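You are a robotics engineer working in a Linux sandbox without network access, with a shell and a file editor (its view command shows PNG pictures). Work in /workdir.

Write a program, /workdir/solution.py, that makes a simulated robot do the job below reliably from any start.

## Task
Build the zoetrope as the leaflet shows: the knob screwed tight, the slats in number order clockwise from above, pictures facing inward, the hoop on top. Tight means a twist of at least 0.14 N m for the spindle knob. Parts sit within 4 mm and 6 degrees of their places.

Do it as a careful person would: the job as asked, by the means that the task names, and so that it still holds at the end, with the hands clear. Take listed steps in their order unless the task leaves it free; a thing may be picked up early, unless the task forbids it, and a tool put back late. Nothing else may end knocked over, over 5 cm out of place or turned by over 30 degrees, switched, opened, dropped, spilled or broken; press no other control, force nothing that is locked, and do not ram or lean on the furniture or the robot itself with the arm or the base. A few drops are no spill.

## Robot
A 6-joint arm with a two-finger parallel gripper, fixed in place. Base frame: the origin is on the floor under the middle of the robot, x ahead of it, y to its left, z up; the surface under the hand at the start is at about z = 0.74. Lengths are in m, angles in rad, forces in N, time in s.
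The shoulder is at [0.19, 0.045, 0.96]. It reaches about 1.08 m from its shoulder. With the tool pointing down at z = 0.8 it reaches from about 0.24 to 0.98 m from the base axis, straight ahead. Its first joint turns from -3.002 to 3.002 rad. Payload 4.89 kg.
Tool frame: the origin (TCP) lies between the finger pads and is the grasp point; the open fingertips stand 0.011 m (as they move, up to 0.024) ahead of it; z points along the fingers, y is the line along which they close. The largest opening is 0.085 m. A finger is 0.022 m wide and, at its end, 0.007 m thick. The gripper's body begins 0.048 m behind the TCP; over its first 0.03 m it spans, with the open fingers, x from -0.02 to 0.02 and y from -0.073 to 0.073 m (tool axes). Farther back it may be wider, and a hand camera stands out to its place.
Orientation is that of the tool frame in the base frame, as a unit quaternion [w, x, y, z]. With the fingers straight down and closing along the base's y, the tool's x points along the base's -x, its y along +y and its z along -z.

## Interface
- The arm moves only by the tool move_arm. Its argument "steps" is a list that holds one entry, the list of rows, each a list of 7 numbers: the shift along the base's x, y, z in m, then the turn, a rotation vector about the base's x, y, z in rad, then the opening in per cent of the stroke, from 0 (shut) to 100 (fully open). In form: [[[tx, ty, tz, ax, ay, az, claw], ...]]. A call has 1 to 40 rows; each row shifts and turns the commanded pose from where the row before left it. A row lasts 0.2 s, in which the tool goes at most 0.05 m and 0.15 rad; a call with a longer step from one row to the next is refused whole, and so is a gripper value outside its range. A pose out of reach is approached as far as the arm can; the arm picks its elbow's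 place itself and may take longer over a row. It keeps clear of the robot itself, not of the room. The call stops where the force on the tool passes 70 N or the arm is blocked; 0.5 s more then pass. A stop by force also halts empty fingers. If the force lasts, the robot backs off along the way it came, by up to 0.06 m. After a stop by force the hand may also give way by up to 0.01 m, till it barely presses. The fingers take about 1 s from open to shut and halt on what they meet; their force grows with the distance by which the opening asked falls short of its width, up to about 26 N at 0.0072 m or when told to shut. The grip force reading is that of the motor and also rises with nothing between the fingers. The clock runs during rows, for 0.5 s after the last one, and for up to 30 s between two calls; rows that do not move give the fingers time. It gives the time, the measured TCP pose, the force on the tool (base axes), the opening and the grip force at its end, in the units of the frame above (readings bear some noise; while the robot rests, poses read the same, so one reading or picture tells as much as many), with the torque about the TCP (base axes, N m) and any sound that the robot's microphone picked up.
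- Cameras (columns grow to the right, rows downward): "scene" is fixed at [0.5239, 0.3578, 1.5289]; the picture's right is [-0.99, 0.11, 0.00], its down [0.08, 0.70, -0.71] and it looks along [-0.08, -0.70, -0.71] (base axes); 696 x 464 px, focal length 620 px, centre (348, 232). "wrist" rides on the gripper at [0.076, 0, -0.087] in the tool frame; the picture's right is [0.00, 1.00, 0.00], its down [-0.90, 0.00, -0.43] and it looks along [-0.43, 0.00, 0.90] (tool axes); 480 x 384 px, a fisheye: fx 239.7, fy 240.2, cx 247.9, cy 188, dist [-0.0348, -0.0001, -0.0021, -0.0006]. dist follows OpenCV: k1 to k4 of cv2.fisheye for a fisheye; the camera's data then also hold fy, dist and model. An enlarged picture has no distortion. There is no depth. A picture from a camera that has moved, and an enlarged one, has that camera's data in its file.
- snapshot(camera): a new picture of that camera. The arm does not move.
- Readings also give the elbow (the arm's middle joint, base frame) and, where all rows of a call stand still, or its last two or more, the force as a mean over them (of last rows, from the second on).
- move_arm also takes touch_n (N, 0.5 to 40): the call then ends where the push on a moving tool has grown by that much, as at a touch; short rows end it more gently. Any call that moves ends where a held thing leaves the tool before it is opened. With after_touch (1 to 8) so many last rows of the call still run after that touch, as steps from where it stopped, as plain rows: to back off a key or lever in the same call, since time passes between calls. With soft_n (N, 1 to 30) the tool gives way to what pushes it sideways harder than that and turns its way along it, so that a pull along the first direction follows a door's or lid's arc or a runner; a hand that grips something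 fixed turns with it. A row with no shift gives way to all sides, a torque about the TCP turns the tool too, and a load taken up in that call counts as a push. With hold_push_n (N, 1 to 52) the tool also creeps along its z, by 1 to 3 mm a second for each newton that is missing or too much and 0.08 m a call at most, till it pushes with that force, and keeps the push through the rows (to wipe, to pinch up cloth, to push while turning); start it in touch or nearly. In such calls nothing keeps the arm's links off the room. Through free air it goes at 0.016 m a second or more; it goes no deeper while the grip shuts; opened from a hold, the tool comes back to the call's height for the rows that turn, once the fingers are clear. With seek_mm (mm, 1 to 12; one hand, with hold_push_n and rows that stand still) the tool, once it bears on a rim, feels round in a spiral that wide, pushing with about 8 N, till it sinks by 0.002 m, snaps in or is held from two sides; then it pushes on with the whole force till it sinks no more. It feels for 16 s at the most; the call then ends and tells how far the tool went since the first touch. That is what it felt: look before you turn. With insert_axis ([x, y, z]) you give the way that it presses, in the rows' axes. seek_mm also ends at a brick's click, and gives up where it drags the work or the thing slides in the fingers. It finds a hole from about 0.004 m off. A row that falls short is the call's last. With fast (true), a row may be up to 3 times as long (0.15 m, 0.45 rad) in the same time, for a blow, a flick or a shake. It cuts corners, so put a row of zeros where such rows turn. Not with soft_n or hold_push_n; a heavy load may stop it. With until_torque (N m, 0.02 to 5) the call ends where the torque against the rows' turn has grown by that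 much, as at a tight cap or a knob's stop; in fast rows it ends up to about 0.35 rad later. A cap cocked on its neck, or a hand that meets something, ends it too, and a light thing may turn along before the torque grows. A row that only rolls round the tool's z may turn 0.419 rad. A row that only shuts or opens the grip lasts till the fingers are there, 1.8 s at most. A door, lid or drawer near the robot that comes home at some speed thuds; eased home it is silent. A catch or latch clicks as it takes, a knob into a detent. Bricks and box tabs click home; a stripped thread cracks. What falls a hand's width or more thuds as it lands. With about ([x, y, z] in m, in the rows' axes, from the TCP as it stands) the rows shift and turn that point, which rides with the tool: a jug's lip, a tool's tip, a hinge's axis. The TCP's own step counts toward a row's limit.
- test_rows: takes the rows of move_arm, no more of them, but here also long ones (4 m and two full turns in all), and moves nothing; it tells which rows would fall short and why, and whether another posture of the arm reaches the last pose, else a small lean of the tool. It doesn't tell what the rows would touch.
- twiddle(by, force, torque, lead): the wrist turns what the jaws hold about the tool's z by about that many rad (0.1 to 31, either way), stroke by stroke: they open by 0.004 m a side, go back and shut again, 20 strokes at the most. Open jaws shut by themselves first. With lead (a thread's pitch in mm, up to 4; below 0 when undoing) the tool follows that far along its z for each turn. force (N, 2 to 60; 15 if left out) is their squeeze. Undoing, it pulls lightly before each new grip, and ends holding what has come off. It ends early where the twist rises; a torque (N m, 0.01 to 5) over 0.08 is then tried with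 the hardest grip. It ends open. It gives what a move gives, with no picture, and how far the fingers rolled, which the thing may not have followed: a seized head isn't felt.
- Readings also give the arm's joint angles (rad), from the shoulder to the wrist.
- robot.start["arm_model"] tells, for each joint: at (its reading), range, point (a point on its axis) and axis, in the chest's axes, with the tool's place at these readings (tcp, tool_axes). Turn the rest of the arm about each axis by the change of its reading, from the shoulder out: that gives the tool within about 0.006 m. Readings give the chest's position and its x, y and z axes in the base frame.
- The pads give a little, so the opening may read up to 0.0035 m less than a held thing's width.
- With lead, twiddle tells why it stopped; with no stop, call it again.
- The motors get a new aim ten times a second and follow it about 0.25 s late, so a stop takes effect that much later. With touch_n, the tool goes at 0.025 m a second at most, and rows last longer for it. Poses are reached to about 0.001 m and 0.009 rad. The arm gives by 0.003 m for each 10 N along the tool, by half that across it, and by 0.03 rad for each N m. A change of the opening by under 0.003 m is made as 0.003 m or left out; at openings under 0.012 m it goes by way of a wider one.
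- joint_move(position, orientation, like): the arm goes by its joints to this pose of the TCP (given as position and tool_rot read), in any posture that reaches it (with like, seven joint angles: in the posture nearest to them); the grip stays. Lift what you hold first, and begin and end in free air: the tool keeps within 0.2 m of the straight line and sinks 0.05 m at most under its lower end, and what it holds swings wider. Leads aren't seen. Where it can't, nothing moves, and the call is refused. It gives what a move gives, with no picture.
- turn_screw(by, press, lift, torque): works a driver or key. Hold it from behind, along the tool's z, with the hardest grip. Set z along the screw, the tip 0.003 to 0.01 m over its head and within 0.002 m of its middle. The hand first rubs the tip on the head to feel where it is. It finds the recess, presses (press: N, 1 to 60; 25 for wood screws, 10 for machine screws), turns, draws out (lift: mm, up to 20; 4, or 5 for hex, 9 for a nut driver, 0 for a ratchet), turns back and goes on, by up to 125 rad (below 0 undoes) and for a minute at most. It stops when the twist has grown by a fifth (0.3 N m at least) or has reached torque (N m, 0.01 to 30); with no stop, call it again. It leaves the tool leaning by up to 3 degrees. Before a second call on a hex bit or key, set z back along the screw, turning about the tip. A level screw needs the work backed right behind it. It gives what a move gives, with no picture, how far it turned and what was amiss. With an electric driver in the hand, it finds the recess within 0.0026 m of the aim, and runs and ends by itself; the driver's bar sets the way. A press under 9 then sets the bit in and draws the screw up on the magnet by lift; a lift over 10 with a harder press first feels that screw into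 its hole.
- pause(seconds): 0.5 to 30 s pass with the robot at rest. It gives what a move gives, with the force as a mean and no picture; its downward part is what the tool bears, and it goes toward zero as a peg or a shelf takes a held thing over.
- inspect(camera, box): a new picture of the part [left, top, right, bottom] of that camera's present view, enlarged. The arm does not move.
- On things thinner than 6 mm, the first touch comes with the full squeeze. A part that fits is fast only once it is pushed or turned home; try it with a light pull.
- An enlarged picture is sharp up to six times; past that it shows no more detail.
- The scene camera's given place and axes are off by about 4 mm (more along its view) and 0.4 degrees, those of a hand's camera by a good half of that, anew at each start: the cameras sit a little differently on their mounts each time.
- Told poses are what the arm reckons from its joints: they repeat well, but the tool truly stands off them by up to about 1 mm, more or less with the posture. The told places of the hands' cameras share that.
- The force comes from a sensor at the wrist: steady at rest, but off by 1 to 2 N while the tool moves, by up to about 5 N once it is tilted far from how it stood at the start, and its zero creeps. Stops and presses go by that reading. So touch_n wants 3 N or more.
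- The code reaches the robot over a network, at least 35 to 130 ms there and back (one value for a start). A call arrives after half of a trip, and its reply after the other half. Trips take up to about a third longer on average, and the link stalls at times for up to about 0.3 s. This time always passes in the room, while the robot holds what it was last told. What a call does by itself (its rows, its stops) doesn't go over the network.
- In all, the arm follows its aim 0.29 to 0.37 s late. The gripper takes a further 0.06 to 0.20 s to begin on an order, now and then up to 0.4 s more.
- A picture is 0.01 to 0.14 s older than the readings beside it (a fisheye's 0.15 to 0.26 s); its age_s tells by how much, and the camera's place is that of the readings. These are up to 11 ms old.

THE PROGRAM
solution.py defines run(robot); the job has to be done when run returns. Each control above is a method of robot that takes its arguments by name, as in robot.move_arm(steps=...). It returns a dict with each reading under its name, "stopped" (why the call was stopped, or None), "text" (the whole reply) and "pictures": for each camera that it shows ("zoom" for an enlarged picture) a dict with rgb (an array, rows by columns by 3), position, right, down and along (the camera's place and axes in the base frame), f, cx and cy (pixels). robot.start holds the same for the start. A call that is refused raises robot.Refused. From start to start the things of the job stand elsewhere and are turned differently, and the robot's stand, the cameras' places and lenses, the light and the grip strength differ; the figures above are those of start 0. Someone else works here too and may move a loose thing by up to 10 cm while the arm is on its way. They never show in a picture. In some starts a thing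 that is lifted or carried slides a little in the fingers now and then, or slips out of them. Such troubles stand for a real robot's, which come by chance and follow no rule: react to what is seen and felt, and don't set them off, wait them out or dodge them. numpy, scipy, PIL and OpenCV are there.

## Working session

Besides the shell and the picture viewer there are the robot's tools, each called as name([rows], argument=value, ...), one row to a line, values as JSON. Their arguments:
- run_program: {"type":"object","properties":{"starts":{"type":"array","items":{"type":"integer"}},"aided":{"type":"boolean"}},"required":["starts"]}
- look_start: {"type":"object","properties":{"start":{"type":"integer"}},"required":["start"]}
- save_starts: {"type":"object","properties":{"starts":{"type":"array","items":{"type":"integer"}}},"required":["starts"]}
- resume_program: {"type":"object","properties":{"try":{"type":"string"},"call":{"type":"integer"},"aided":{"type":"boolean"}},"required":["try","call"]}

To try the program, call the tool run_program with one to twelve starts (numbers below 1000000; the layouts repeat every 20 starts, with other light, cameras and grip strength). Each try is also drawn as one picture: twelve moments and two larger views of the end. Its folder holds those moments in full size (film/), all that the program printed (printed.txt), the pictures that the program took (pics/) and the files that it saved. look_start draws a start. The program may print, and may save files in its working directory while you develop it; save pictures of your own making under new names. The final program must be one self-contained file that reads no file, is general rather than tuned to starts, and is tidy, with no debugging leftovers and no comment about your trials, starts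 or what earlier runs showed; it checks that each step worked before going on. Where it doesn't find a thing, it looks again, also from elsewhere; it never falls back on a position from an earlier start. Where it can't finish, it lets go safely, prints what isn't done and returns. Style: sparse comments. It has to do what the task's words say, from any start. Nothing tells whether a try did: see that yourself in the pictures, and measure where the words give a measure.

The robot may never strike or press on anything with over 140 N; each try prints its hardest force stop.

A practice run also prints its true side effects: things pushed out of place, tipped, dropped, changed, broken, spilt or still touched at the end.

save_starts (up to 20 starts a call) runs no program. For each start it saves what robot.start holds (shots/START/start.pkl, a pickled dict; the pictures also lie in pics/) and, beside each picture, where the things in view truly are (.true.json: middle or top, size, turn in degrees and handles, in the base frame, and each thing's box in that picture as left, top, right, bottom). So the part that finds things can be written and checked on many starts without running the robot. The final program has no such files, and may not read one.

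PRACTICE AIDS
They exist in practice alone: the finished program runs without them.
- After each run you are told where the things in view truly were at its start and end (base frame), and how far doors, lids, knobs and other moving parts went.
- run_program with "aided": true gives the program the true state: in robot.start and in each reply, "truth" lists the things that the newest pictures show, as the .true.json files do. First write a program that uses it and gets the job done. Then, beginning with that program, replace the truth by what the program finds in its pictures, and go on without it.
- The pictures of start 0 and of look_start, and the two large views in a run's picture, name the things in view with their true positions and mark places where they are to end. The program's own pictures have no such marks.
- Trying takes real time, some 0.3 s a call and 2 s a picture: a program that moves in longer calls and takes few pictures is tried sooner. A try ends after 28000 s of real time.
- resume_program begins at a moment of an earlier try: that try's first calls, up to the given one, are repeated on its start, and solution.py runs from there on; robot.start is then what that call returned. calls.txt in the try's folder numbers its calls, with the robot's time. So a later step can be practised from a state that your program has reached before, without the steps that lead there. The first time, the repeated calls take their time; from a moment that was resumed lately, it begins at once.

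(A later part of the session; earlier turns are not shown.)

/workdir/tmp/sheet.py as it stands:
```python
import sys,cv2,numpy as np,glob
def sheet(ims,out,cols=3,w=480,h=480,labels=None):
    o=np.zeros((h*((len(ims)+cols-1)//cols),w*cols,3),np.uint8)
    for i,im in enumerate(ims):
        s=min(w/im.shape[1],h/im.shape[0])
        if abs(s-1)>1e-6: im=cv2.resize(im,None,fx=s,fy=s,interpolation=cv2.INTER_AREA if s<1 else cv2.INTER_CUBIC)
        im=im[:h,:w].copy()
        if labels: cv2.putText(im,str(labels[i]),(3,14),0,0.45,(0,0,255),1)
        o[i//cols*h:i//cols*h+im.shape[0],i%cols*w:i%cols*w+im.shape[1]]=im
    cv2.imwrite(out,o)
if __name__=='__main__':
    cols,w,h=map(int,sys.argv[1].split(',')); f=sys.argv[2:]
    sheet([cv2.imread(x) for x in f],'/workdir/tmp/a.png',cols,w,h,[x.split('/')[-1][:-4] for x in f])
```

run_program(starts=[22,24,25,26,29,30,31,33,34,37,38,39], aided=true)

```text
start 22: the program ran to its end; ended at 24 s after 26 calls; force stops 0; side effects: none; picture: runs/011_start22/film.png
truly, at the start (base frame, m): wooden column middle [0.69, -0.049, 0.755], turned -160.0 degrees; brass collar middle [0.643, -0.266, 0.752], turned 128.0 degrees; ball bearing middle [0.691, -0.358, 0.744], turned 62.0 degrees; drum floor middle [0.513, -0.209, 0.762], turned -135.0 degrees; brass collar middle [0.78, -0.222, 0.75], turned -7.0 degrees; picture slat middle [0.24, -0.726, 0.793], turned -137.0 degrees; picture slat middle [0.236, -0.656, 0.793], turned -137.0 degrees; picture slat middle [0.174, -0.788, 0.793], turned -137.0 degrees; picture slat middle [0.104, -0.778, 0.793], turned -137.0 degrees; picture slat middle [0.17, -0.717, 0.793], turned -137.0 degrees; picture slat middle [0.207, -0.757, 0.793], turned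 -137.0 degrees; picture slat middle [0.269, -0.625, 0.793], turned -137.0 degrees; picture slat middle [0.273, -0.696, 0.793], turned -137.0 degrees; picture slat middle [0.137, -0.747, 0.793], turned -137.0 degrees; picture slat middle [0.141, -0.818, 0.793], turned -137.0 degrees; picture slat middle [0.203, -0.686, 0.793], turned -137.0 degrees
truly, at the end (base frame, m): wooden column middle [0.69, -0.049, 0.755], turned -160.0 degrees; brass collar middle [0.643, -0.266, 0.752], turned 128.0 degrees; ball bearing middle [0.691, -0.358, 0.744], turned 62.0 degrees; drum floor middle [0.513, -0.209, 0.762], turned -135.0 degrees; brass collar middle [0.78, -0.222, 0.75], turned -7.0 degrees; picture slat middle [0.24, -0.726, 0.793], turned -137.0 degrees; picture slat middle [0.236, -0.656, 0.793], turned -137.0 degrees; picture slat middle [0.174, -0.788, 0.793], turned -137.0 degrees; picture slat middle [0.104, -0.778, 0.793], turned -137.0 degrees; picture slat middle [0.17, -0.717, 0.793], turned -137.0 degrees; picture slat middle [0.207, -0.757, 0.793], turned -137.0 degrees; picture slat middle [0.269, -0.625, 0.793], turned -137.0 degrees; picture slat middle [0.273, -0.696, 0.793], turned -137.0 degrees; picture slat middle [0.137, -0.747, 0.793], turned -137.0 degrees; picture slat middle [0.141, -0.818, 0.793], turned -137.0 degrees; picture slat middle [0.203, -0.686, 0.793], turned -137.0 degrees
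55.08865475654602

start 24: the program ran to its end; ended at 27 s after 28 calls; force stops 0; side effects: none; picture: runs/011_start24/film.png
truly, at the start (base frame, m): wooden column middle [0.585, -0.536, 0.755], turned 52.0 degrees; brass collar middle [0.682, -0.336, 0.752], turned -135.0 degrees; ball bearing middle [0.645, -0.445, 0.75], turned 64.0 degrees; drum floor middle [0.507, -0.305, 0.762], turned -29.0 degrees; brass collar middle [0.269, -0.368, 0.744], turned -111.0 degrees; picture slat middle [0.209, -0.825, 0.793], turned -135.0 degrees; picture slat middle [0.202, -0.755, 0.793], turned -135.0 degrees; picture slat middle [0.146, -0.889, 0.793], turned -135.0 degrees; picture slat middle [0.075, -0.882, 0.793], turned -135.0 degrees; picture slat middle [0.139, -0.818, 0.793], turned -135.0 degrees; picture slat middle [0.178, -0.857, 0.793], turned -135.0 degrees; picture slat middle [0.234, -0.723, 0.793], turned -135.0 degrees; picture slat middle [0.241, -0.794, 0.793], turned -135.0 degrees; picture slat middle [0.107, -0.85, 0.793], turned -135.0 degrees; picture slat middle [0.114, -0.921, 0.793], turned -135.0 degrees; picture slat middle [0.17, -0.787, 0.793], turned -135.0 degrees
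truly, at the end (base frame, m): wooden column middle [0.585, -0.536, 0.755], turned 52.0 degrees; brass collar middle [0.682, -0.336, 0.752], turned -135.0 degrees; ball bearing middle [0.645, -0.445, 0.75], turned 64.0 degrees; drum floor middle [0.507, -0.305, 0.762], turned -29.0 degrees; brass collar middle [0.269, -0.368, 0.744], turned -111.0 degrees; picture slat middle [0.209, -0.825, 0.793], turned -135.0 degrees; picture slat middle [0.202, -0.755, 0.793], turned -135.0 degrees; picture slat middle [0.146, -0.889, 0.793], turned -135.0 degrees; picture slat middle [0.075, -0.882, 0.793], turned -135.0 degrees; picture slat middle [0.139, -0.818, 0.793], turned -135.0 degrees; picture slat middle [0.178, -0.857, 0.793], turned -135.0 degrees; picture slat middle [0.234, -0.723, 0.793], turned -135.0 degrees; picture slat middle [0.241, -0.794, 0.793], turned -135.0 degrees; picture slat middle [0.107, -0.85, 0.793], turned -135.0 degrees; picture slat middle [0.114, -0.921, 0.793], turned -135.0 degrees; picture slat middle [0.17, -0.787, 0.793], turned -135.0 degrees
63.03035283088684

start 25: the program ran to its end; ended at 21 s after 26 calls; force stops 0; side effects: none; picture: runs/011_start25/film.png
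truly, at the start (base frame, m): wooden column middle [0.731, -0.221, 0.755], turned -8.0 degrees; brass collar middle [0.558, -0.227, 0.752], turned 39.0 degrees; ball bearing middle [0.608, -0.353, 0.751], turned -155.0 degrees; drum floor middle [0.431, -0.3, 0.762], turned 41.0 degrees; brass collar middle [0.167, -0.427, 0.744], turned 84.0 degrees; picture slat middle [0.148, -0.751, 0.793], turned -128.0 degrees; picture slat middle [0.132, -0.682, 0.793], turned -128.0 degrees; picture slat middle [0.092, -0.822, 0.793], turned -128.0 degrees; picture slat middle [0.021, -0.823, 0.793], turned -128.0 degrees; picture slat middle [0.077, -0.753, 0.793], turned -128.0 degrees; picture slat middle [0.12, -0.787, 0.793], turned -128.0 degrees; picture slat middle [0.16, -0.646, 0.793], turned -128.0 degrees; picture slat middle [0.176, -0.716, 0.793], turned -128.0 degrees; picture slat middle [0.049, -0.788, 0.793], turned -128.0 degrees; picture slat middle [0.064, -0.857, 0.793], turned -128.0 degrees; picture slat middle [0.105, -0.717, 0.793], turned -128.0 degrees
truly, at the end (base frame, m): wooden column middle [0.731, -0.221, 0.755], turned -8.0 degrees; brass collar middle [0.558, -0.227, 0.752], turned 39.0 degrees; ball bearing middle [0.608, -0.353, 0.751], turned -155.0 degrees; drum floor middle [0.431, -0.3, 0.762], turned 41.0 degrees; brass collar middle [0.167, -0.427, 0.744], turned 84.0 degrees; picture slat middle [0.148, -0.751, 0.793], turned -128.0 degrees; picture slat middle [0.132, -0.682, 0.793], turned -128.0 degrees; picture slat middle [0.092, -0.822, 0.793], turned -128.0 degrees; picture slat middle [0.021, -0.823, 0.793], turned -128.0 degrees; picture slat middle [0.077, -0.753, 0.793], turned -128.0 degrees; picture slat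 middle [0.12, -0.787, 0.793], turned -128.0 degrees; picture slat middle [0.16, -0.646, 0.793], turned -128.0 degrees; picture slat middle [0.176, -0.716, 0.793], turned -128.0 degrees; picture slat middle [0.049, -0.788, 0.793], turned -128.0 degrees; picture slat middle [0.064, -0.857, 0.793], turned -128.0 degrees; picture slat middle [0.105, -0.717, 0.793], turned -128.0 degrees
False [-439.8 -466.2  -77.6] [0.     0.     0.1203] 0.001 1.2 2
False [-570.2 -434.9  195.7] [0.     0.     1.4103] 0.004 2.3 7
False [-559.7 -412.6  192.4] [ 0.      0.     -1.1717] 0.003 3.2 9
False [-532.2 -424.3  192.4] [0.     0.     0.1283] 0.003 4.2 12
51.420900106430054

start 26: the program ran to its end; ended at 25 s after 26 calls; force stops 0; side effects: none; picture: runs/011_start26/film.png
truly, at the start (base frame, m): wooden column middle [0.352, -0.306, 0.755], turned 91.0 degrees; brass collar middle [0.705, -0.149, 0.752], turned 153.0 degrees; ball bearing middle [0.755, -0.272, 0.751], turned -130.0 degrees; drum floor middle [0.552, -0.171, 0.762], turned 45.0 degrees; brass collar middle [0.807, -0.186, 0.752], turned -81.0 degrees; picture slat middle [0.28, -0.702, 0.793], turned -136.0 degrees; picture slat middle [0.274, -0.632, 0.793], turned -136.0 degrees; picture slat middle [0.215, -0.765, 0.793], turned -136.0 degrees; picture slat middle [0.144, -0.756, 0.793], turned -136.0 degrees; picture slat middle [0.209, -0.694, 0.793], turned -136.0 degrees; picture slat middle [0.247, -0.734, 0.793], turned -136.0 degrees; picture slat middle [0.307, -0.601, 0.793], turned -136.0 degrees; picture slat middle [0.312, -0.671, 0.793], turned -136.0 degrees; picture slat middle [0.177, -0.725, 0.793], turned -136.0 degrees; picture slat middle [0.182, -0.796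, 0.793], turned -136.0 degrees; picture slat middle [0.242, -0.663, 0.793], turned -136.0 degrees
truly, at the end (base frame, m): wooden column middle [0.352, -0.306, 0.755], turned 91.0 degrees; brass collar middle [0.705, -0.149, 0.752], turned 153.0 degrees; ball bearing middle [0.755, -0.272, 0.751], turned -130.0 degrees; drum floor middle [0.552, -0.171, 0.762], turned 45.0 degrees; brass collar middle [0.807, -0.186, 0.752], turned -81.0 degrees; picture slat middle [0.28, -0.702, 0.793], turned -136.0 degrees; picture slat middle [0.274, -0.632, 0.793], turned -136.0 degrees; picture slat middle [0.215, -0.765, 0.793], turned -136.0 degrees; picture slat middle [0.144, -0.756, 0.793], turned -136.0 degrees; picture slat middle [0.209, -0.694, 0.793], turned -136.0 degrees; picture slat middle [0.247, -0.734, 0.793], turned -136.0 degrees; picture slat middle [0.307, -0.601, 0.793], turned -136.0 degrees; picture slat middle [0.312, -0.671, 0.793], turned -136.0 degrees; picture slat middle [0.177, -0.725, 0.793], turned -136.0 degrees; picture slat middle [0.182, -0.796, 0.793], turned -136.0 degrees; picture slat middle [0.242, -0.663, 0.793], turned -136.0 degrees
55.468928813934326

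start 29: the program ran to its end; ended at 23 s after 24 calls; force stops 0; side effects: none; picture: runs/011_start29/film.png
truly, at the start (base frame, m): wooden column middle [0.499, -0.441, 0.763], turned 103.0 degrees; brass collar middle [0.624, -0.247, 0.752], turned -70.0 degrees; ball bearing middle [0.614, -0.408, 0.744], turned -8.0 degrees; drum floor middle [0.439, -0.24, 0.762], turned 49.0 degrees; brass collar middle [0.196, -0.37, 0.744], turned 76.0 degrees; picture slat middle [0.134, -0.762, 0.793], turned -132.0 degrees; picture slat middle [0.122, -0.692, 0.793], turned -132.0 degrees; picture slat middle [0.074, -0.829, 0.793], turned -132.0 degrees; picture slat middle [0.003, -0.826, 0.793], turned -132.0 degrees; picture slat middle [0.063, -0.759, 0.793], turned -132.0 degrees; picture slat middle [0.104, -0.796, 0.793], turned -132.0 degrees; picture slat middle [0.152, -0.658, 0.793], turned -132.0 degrees; picture slat middle [0.163, -0.728, 0.793], turned -132.0 degrees; picture slat middle [0.033, -0.793, 0.793], turned -132.0 degrees; picture slat middle [0.044, -0.863, 0.793], turned -132.0 degrees; picture slat middle [0.092, -0.725, 0.793], turned -132.0 degrees
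truly, at the end (base frame, m): wooden column middle [0.499, -0.441, 0.763], turned 103.0 degrees; brass collar middle [0.624, -0.247, 0.752], turned -70.0 degrees; ball bearing middle [0.614, -0.408, 0.744], turned -8.0 degrees; drum floor middle [0.439, -0.24, 0.762], turned 49.0 degrees; brass collar middle [0.196, -0.37, 0.744], turned 76.0 degrees; picture slat middle [0.134, -0.762, 0.793], turned -132.0 degrees; picture slat middle [0.122, -0.692, 0.793], turned -132.0 degrees; picture slat middle [0.074, -0.829, 0.793], turned -132.0 degrees; picture slat middle [0.003, -0.826, 0.793], turned -132.0 degrees; picture slat middle [0.063, -0.759, 0.793], turned -132.0 degrees; picture slat middle [0.104, -0.796, 0.793], turned -132.0 degrees; picture slat middle [0.152, -0.658, 0.793], turned -132.0 degrees; picture slat middle [0.163, -0.728, 0.793], turned -132.0 degrees; picture slat middle [0.033, -0.793, 0.793], turned -132.0 degrees; picture slat middle [0.044, -0.863, 0.793], turned -132.0 degrees; picture slat middle [0.092, -0.725, 0.793], turned -132.0 degrees
48.93481135368347

start 30: the program ran to its end; ended at 25 s after 26 calls; force stops 0; side effects: none; picture: runs/011_start30/film.png
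truly, at the start (base frame, m): wooden column middle [0.293, -0.393, 0.755], turned 87.0 degrees; brass collar middle [0.672, -0.262, 0.752], turned 2.0 degrees; ball bearing middle [0.753, -0.407, 0.744], turned -31.0 degrees; drum floor middle [0.513, -0.279, 0.762], turned -135.0 degrees; brass collar middle [0.65, -0.437, 0.75], turned 20.0 degrees; picture slat middle [0.258, -0.8, 0.793], turned -134.0 degrees; picture slat middle [0.249, -0.73, 0.793], turned -134.0 degrees; picture slat middle [0.196, -0.866, 0.793], turned -134.0 degrees; picture slat middle [0.125, -0.86, 0.793], turned -134.0 degrees; picture slat middle [0.187, -0.795, 0.793], turned -134.0 degrees; picture slat middle [0.227, -0.833, 0.793], turned -134.0 degrees; picture slat middle [0.28, -0.697, 0.793], turned -134.0 degrees; picture slat middle [0.289, -0.768, 0.793], turned -134.0 degrees; picture slat middle [0.156, -0.828, 0.793], turned -134.0 degrees; picture slat middle [0.165, -0.898, 0.793], turned -134.0 degrees; picture slat middle [0.218, -0.763, 0.793], turned -134.0 degrees
truly, at the end (base frame, m): wooden column middle [0.258, -0.464, 0.755], turned 87.0 degrees; brass collar middle [0.672, -0.262, 0.752], turned 2.0 degrees; ball bearing middle [0.753, -0.407, 0.744], turned -31.0 degrees; drum floor middle [0.513, -0.279, 0.762], turned -135.0 degrees; brass collar middle [0.65, -0.437, 0.75], turned 20.0 degrees; picture slat middle [0.258, -0.8, 0.793], turned -134.0 degrees; picture slat middle [0.249, -0.73, 0.793], turned -134.0 degrees; picture slat middle [0.196, -0.866, 0.793], turned -134.0 degrees; picture slat middle [0.125, -0.86, 0.793], turned -134.0 degrees; picture slat middle [0.187, -0.795, 0.793], turned -134.0 degrees; picture slat middle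 [0.227, -0.833, 0.793], turned -134.0 degrees; picture slat middle [0.28, -0.697, 0.793], turned -134.0 degrees; picture slat middle [0.289, -0.768, 0.793], turned -134.0 degrees; picture slat middle [0.156, -0.828, 0.793], turned -134.0 degrees; picture slat middle [0.165, -0.898, 0.793], turned -134.0 degrees; picture slat middle [0.218, -0.763, 0.793], turned -134.0 degrees
55.48805069923401

start 31: the program ran to its end; ended at 24 s after 24 calls; force stops 0; side effects: none; picture: runs/011_start31/film.png
truly, at the start (base frame, m): wooden column middle [0.796, -0.062, 0.755], turned 165.0 degrees; brass collar middle [0.738, 0.268, 0.752], turned -75.0 degrees; ball bearing middle [0.866, 0.204, 0.744], turned 158.0 degrees; drum floor middle [0.671, 0.089, 0.762], turned 90.0 degrees; brass collar middle [0.522, -0.107, 0.744], turned -78.0 degrees; picture slat middle [0.79, -0.425, 0.793], turned -91.0 degrees; picture slat middle [0.736, -0.379, 0.793], turned -91.0 degrees; picture slat middle [0.788, -0.515, 0.793], turned -91.0 degrees; picture slat middle [0.733, -0.559, 0.793], turned -91.0 degrees; picture slat middle [0.734, -0.469, 0.793], turned -91.0 degrees; picture slat middle [0.789, -0.47, 0.793], turned -91.0 degrees; picture slat middle [0.737, -0.334, 0.793], turned -91.0 degrees; picture slat middle [0.791, -0.38, 0.793], turned -91.0 degrees; picture slat middle [0.733, -0.514, 0.793], turned -91.0 degrees; picture slat middle [0.787, -0.56, 0.793], turned -91.0 degrees; picture slat middle [0.735, -0.424, 0.793], turned -91.0 degrees
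truly, at the end (base frame, m): wooden column middle [0.796, -0.062, 0.755], turned 165.0 degrees; brass collar middle [0.738, 0.268, 0.752], turned -75.0 degrees; ball bearing middle [0.866, 0.204, 0.744], turned 158.0 degrees; drum floor middle [0.671, 0.089, 0.762], turned 90.0 degrees; brass collar middle [0.522, -0.107, 0.744], turned -78.0 degrees; picture slat middle [0.79, -0.425, 0.793], turned -91.0 degrees; picture slat middle [0.736, -0.379, 0.793], turned -91.0 degrees; picture slat middle [0.788, -0.515, 0.793], turned -91.0 degrees; picture slat middle [0.733, -0.559, 0.793], turned -91.0 degrees; picture slat middle [0.734, -0.469, 0.793], turned -91.0 degrees; picture slat middle [0.789, -0.47, 0.793], turned -91.0 degrees; picture slat middle [0.737, -0.334, 0.793], turned -91.0 degrees; picture slat middle [0.791, -0.38, 0.793], turned -91.0 degrees; picture slat middle [0.733, -0.514, 0.793], turned -91.0 degrees; picture slat middle [0.787, -0.56, 0.793], turned -91.0 degrees; picture slat middle [0.735, -0.424, 0.793], turned -91.0 degrees
49.57260060310364

start 33: the program ran to its end; ended at 23 s after 24 calls; force stops 0; side effects: none; picture: runs/011_start33/film.png
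truly, at the start (base frame, m): wooden column middle [0.811, -0.356, 0.755], turned -165.0 degrees; brass collar middle [0.718, -0.152, 0.752], turned 114.0 degrees; ball bearing middle [0.672, -0.269, 0.752], turned -136.0 degrees; drum floor middle [0.562, -0.201, 0.762], turned 133.0 degrees; brass collar middle [0.383, -0.272, 0.744], turned 173.0 degrees; picture slat middle [0.288, -0.69, 0.793], turned -134.0 degrees; picture slat middle [0.28, -0.619, 0.793], turned -134.0 degrees; picture slat middle [0.225, -0.754, 0.793], turned -134.0 degrees; picture slat middle [0.154, -0.748, 0.793], turned -134.0 degrees; picture slat middle [0.217, -0.683, 0.793], turned -134.0 degrees; picture slat middle [0.256, -0.722, 0.793], turned -134.0 degrees; picture slat middle [0.312, -0.587, 0.793], turned -134.0 degrees; picture slat middle [0.319, -0.657, 0.793], turned -134.0 degrees; picture slat middle [0.186, -0.715, 0.793], turned -134.0 degrees; picture slat middle [0.194, -0.786, 0.793], turned -134.0 degrees; picture slat middle [0.249, -0.651, 0.793], turned -134.0 degrees
truly, at the end (base frame, m): wooden column middle [0.811, -0.356, 0.755], turned -165.0 degrees; brass collar middle [0.718, -0.152, 0.752], turned 114.0 degrees; ball bearing middle [0.672, -0.269, 0.752], turned -136.0 degrees; drum floor middle [0.562, -0.201, 0.762], turned 133.0 degrees; brass collar middle [0.383, -0.272, 0.744], turned 173.0 degrees; picture slat middle [0.288, -0.69, 0.793], turned -134.0 degrees; picture slat middle [0.28, -0.619, 0.793], turned -134.0 degrees; picture slat middle [0.225, -0.754, 0.793], turned -134.0 degrees; picture slat middle [0.154, -0.748, 0.793], turned -134.0 degrees; picture slat middle [0.217, -0.683, 0.793], turned -134.0 degrees;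 picture slat middle [0.256, -0.722, 0.793], turned -134.0 degrees; picture slat middle [0.312, -0.587, 0.793], turned -134.0 degrees; picture slat middle [0.319, -0.657, 0.793], turned -134.0 degrees; picture slat middle [0.186, -0.715, 0.793], turned -134.0 degrees; picture slat middle [0.194, -0.786, 0.793], turned -134.0 degrees; picture slat middle [0.249, -0.651, 0.793], turned -134.0 degrees
53.25453495979309

start 34: the program ran to its end; ended at 23 s after 24 calls; force stops 0; side effects: none; picture: runs/011_start34/film.png
truly, at the start (base frame, m): wooden column middle [0.528, -0.295, 0.763], turned 137.0 degrees; brass collar middle [0.601, -0.233, 0.752], turned -7.0 degrees; ball bearing middle [0.683, -0.315, 0.744], turned -42.0 degrees; drum floor middle [0.442, -0.209, 0.762], turned -135.0 degrees; brass collar middle [0.498, -0.332, 0.752], turned 68.0 degrees; picture slat middle [0.169, -0.732, 0.793], turned -128.0 degrees; picture slat middle [0.153, -0.663, 0.793], turned -128.0 degrees; picture slat middle [0.114, -0.803, 0.793], turned -128.0 degrees; picture slat middle [0.043, -0.805, 0.793], turned -128.0 degrees; picture slat middle [0.098, -0.734, 0.793], turned -128.0 degrees; picture slat middle [0.142, -0.767, 0.793], turned -128.0 degrees; picture slat middle [0.181, -0.627, 0.793], turned -128.0 degrees; picture slat middle [0.197, -0.696, 0.793], turned -128.0 degrees; picture slat middle [0.071, -0.769, 0.793], turned -128.0 degrees; picture slat middle [0.087, -0.839, 0.793], turned -128.0 degrees; picture slat middle [0.126, -0.698, 0.793], turned -128.0 degrees
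truly, at the end (base frame, m): wooden column middle [0.528, -0.295, 0.763], turned 137.0 degrees; brass collar middle [0.601, -0.233, 0.752], turned -7.0 degrees; ball bearing middle [0.683, -0.315, 0.744], turned -42.0 degrees; drum floor middle [0.442, -0.209, 0.762], turned -135.0 degrees; brass collar middle [0.498, -0.332, 0.752], turned 68.0 degrees; picture slat middle [0.169, -0.732, 0.793], turned -128.0 degrees; picture slat middle [0.153, -0.663, 0.793], turned -128.0 degrees; picture slat middle [0.114, -0.803, 0.793], turned -128.0 degrees; picture slat middle [0.043, -0.805, 0.793], turned -128.0 degrees; picture slat middle [0.098, -0.734, 0.793], turned -128.0 degrees; picture slat middle [0.142, -0.767, 0.793], turned -128.0 degrees; picture slat middle [0.181, -0.627, 0.793], turned -128.0 degrees; picture slat middle [0.197, -0.696, 0.793], turned -128.0 degrees; picture slat middle [0.071, -0.769, 0.793], turned -128.0 degrees; picture slat middle [0.087, -0.839, 0.793], turned -128.0 degrees; picture slat middle [0.126, -0.698, 0.793], turned -128.0 degrees
52.03841304779053

start 37: the program ran to its end; ended at 26 s after 26 calls; force stops 0; side effects: none; picture: runs/011_start37/film.png
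truly, at the start (base frame, m): wooden column middle [0.793, -0.305, 0.755], turned 29.0 degrees; brass collar middle [0.59, -0.179, 0.752], turned -42.0 degrees; ball bearing middle [0.647, -0.309, 0.751], turned -180.0 degrees; drum floor middle [0.434, -0.232, 0.762], turned -133.0 degrees; brass collar middle [0.506, -0.44, 0.752], turned -132.0 degrees; picture slat middle [0.168, -0.726, 0.793], turned -140.0 degrees; picture slat middle [0.167, -0.655, 0.793], turned -140.0 degrees; picture slat middle [0.099, -0.784, 0.793], turned -140.0 degrees; picture slat middle [0.029, -0.77, 0.793], turned -140.0 degrees; picture slat middle [0.098, -0.713, 0.793], turned -140.0 degrees; picture slat middle [0.134, -0.755, 0.793], turned -140.0 degrees; picture slat middle [0.202, -0.626, 0.793], turned -140.0 degrees; picture slat middle [0.203, -0.697, 0.793], turned -140.0 degrees; picture slat middle [0.064, -0.742, 0.793], turned -140.0 degrees; picture slat middle [0.065, -0.813, 0.793], turned -140.0 degrees; picture slat middle [0.133, -0.684, 0.793], turned -140.0 degrees
truly, at the end (base frame, m): wooden column middle [0.793, -0.305, 0.755], turned 29.0 degrees; brass collar middle [0.59, -0.179, 0.752], turned -42.0 degrees; ball bearing middle [0.647, -0.309, 0.751], turned -180.0 degrees; drum floor middle [0.434, -0.232, 0.762], turned -133.0 degrees; brass collar middle [0.506, -0.44, 0.752], turned -132.0 degrees; picture slat middle [0.168, -0.726, 0.793], turned -140.0 degrees; picture slat middle [0.167, -0.655, 0.793], turned -140.0 degrees; picture slat middle [0.099, -0.784, 0.793], turned -140.0 degrees; picture slat middle [0.029, -0.77, 0.793], turned -140.0 degrees; picture slat middle [0.098, -0.713, 0.793], turned -140.0 degrees; picture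 slat middle [0.134, -0.755, 0.793], turned -140.0 degrees; picture slat middle [0.202, -0.626, 0.793], turned -140.0 degrees; picture slat middle [0.203, -0.697, 0.793], turned -140.0 degrees; picture slat middle [0.064, -0.742, 0.793], turned -140.0 degrees; picture slat middle [0.065, -0.813, 0.793], turned -140.0 degrees; picture slat middle [0.133, -0.684, 0.793], turned -140.0 degrees
57.09739446640015

start 38: the program ran to its end; ended at 15 s after 24 calls; force stops 0; side effects: none; picture: runs/011_start38/film.png
truly, at the start (base frame, m): wooden column middle [0.318, -0.237, 0.755], turned 42.0 degrees; brass collar middle [0.717, -0.233, 0.752], turned -139.0 degrees; ball bearing middle [0.709, -0.364, 0.744], turned 21.0 degrees; drum floor middle [0.567, -0.18, 0.762], turned -123.0 degrees; brass collar middle [0.437, -0.261, 0.752], turned 75.0 degrees; picture slat middle [0.25, -0.721, 0.793], turned -135.0 degrees; picture slat middle [0.243, -0.65, 0.793], turned -135.0 degrees; picture slat middle [0.187, -0.784, 0.793], turned -135.0 degrees; picture slat middle [0.116, -0.777, 0.793], turned -135.0 degrees; picture slat middle [0.18, -0.714, 0.793], turned -135.0 degrees; picture slat middle [0.218, -0.753, 0.793], turned -135.0 degrees; picture slat middle [0.275, -0.618, 0.793], turned -135.0 degrees; picture slat middle [0.282, -0.689, 0.793], turned -135.0 degrees; picture slat middle [0.148, -0.745, 0.793], turned -135.0 degrees; picture slat middle [0.155, -0.816, 0.793], turned -135.0 degrees; picture slat middle [0.211, -0.682, 0.793], turned -135.0 degrees
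truly, at the end (base frame, m): wooden column middle [0.318, -0.237, 0.755], turned 42.0 degrees; brass collar middle [0.717, -0.233, 0.752], turned -139.0 degrees; ball bearing middle [0.709, -0.364, 0.744], turned 21.0 degrees; drum floor middle [0.567, -0.18, 0.762], turned -123.0 degrees; brass collar middle [0.437, -0.261, 0.752], turned 75.0 degrees; picture slat middle [0.25, -0.721, 0.793], turned -135.0 degrees; picture slat middle [0.243, -0.65, 0.793], turned -135.0 degrees; picture slat middle [0.187, -0.784, 0.793], turned -135.0 degrees; picture slat middle [0.116, -0.777, 0.793], turned -135.0 degrees; picture slat middle [0.18, -0.714, 0.793], turned -135.0 degrees; picture slat middle [0.218, -0.753, 0.793], turned -135.0 degrees; picture slat middle [0.275, -0.618, 0.793], turned -135.0 degrees; picture slat middle [0.282, -0.689, 0.793], turned -135.0 degrees; picture slat middle [0.148, -0.745, 0.793], turned -135.0 degrees; picture slat middle [0.155, -0.816, 0.793], turned -135.0 degrees; picture slat middle [0.211, -0.682, 0.793], turned -135.0 degrees
False [-702.5 -394.7 -158.8] [-0.0019  0.0009  0.8922] 0.003 1.0 2
False [-749.2 -549.7  115. ] [0.     0.     2.1922] 0.003 2.1 7
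False [-736.5 -539.9  115.1] [ 0.      0.     -0.4078] 0.003 3.1 11
False [-725.1 -567.6  115.1] [0.     0.     0.8922] 0.003 4.2 14
False [-476.1 -510.6  151.1] [0.     0.     0.8922] 0.003 5.2 17
False [-875.1 -514.6  151.1] [0.     0.     0.8922] 0.003 6.2 21
False [-865.9 -383.1  151.4] [0.     0.     0.8922] 0.002 7.3 24
False [-593.9 -486.1  151.4] [0.     0.     0.8922] 0.002 8.3 27
False [-774.6 -356.4  151.4] [0.     0.     0.8922] 0.002 9.3 30
44.34156894683838

start 39: the program ran to its end; ended at 23 s after 24 calls; force stops 0; side effects: none; picture: runs/011_start39/film.png
truly, at the start (base frame, m): wooden column middle [0.808, -0.353, 0.755], turned -89.0 degrees; brass collar middle [0.695, -0.201, 0.752], turned 115.0 degrees; ball bearing middle [0.695, -0.274, 0.752], turned 115.0 degrees; drum floor middle [0.579, -0.137, 0.762], turned -47.0 degrees; brass collar middle [0.406, -0.573, 0.744], turned -146.0 degrees; picture slat middle [0.286, -0.684, 0.793], turned -134.0 degrees; picture slat middle [0.277, -0.614, 0.793], turned -134.0 degrees; picture slat middle [0.223, -0.749, 0.793], turned -134.0 degrees; picture slat middle [0.153, -0.743, 0.793], turned -134.0 degrees; picture slat middle [0.215, -0.678, 0.793], turned -134.0 degrees; picture slat middle [0.255, -0.717, 0.793], turned -134.0 degrees; picture slat middle [0.309, -0.581, 0.793], turned -134.0 degrees; picture slat middle [0.317, -0.652, 0.793], turned -134.0 degrees; picture slat middle [0.184, -0.711, 0.793], turned -134.0 degrees; picture slat middle [0.192, -0.781, 0.793], turned -134.0 degrees; picture slat middle [0.246, -0.646, 0.793], turned -134.0 degrees
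truly, at the end (base frame, m): wooden column middle [0.808, -0.353, 0.755], turned -89.0 degrees; brass collar middle [0.695, -0.201, 0.752], turned 115.0 degrees; ball bearing middle [0.695, -0.274, 0.752], turned 115.0 degrees; drum floor middle [0.579, -0.137, 0.762], turned -47.0 degrees; brass collar middle [0.406, -0.573, 0.744], turned -146.0 degrees; picture slat middle [0.286, -0.684, 0.793], turned -134.0 degrees; picture slat middle [0.277, -0.614, 0.793], turned -134.0 degrees; picture slat middle [0.223, -0.749, 0.793], turned -134.0 degrees; picture slat middle [0.153, -0.743, 0.793], turned -134.0 degrees; picture slat middle [0.215, -0.678, 0.793], turned -134.0 degrees; picture slat middle [0.255, -0.717, 0.793], turned -134.0 degrees; picture slat middle [0.309, -0.581, 0.793], turned -134.0 degrees; picture slat middle [0.317, -0.652, 0.793], turned -134.0 degrees; picture slat middle [0.184, -0.711, 0.793], turned -134.0 degrees; picture slat middle [0.192, -0.781, 0.793], turned -134.0 degrees; picture slat middle [0.246, -0.646, 0.793], turned -134.0 degrees
55.372936487197876
```

```bash
cd /workdir; python3 - <<'E'
import pickle,sys,glob; sys.path.insert(0,'tmp')
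from sheet import sheet
ims=[];lab=[]
for f in sorted(glob.glob('runs/011*/log.pkl')):
    c=[c for c in pickle.load(open(f,'rb'))['pics'] if c['tag']=='survey'][1]
    ims.append(c['rgb'][...,::-1]); lab.append(f"{f[14:16]} f{c['f']:.0f}")
sheet(ims,'tmp/a.png',4,360,360,lab)
E
```

```text
(no output)
```

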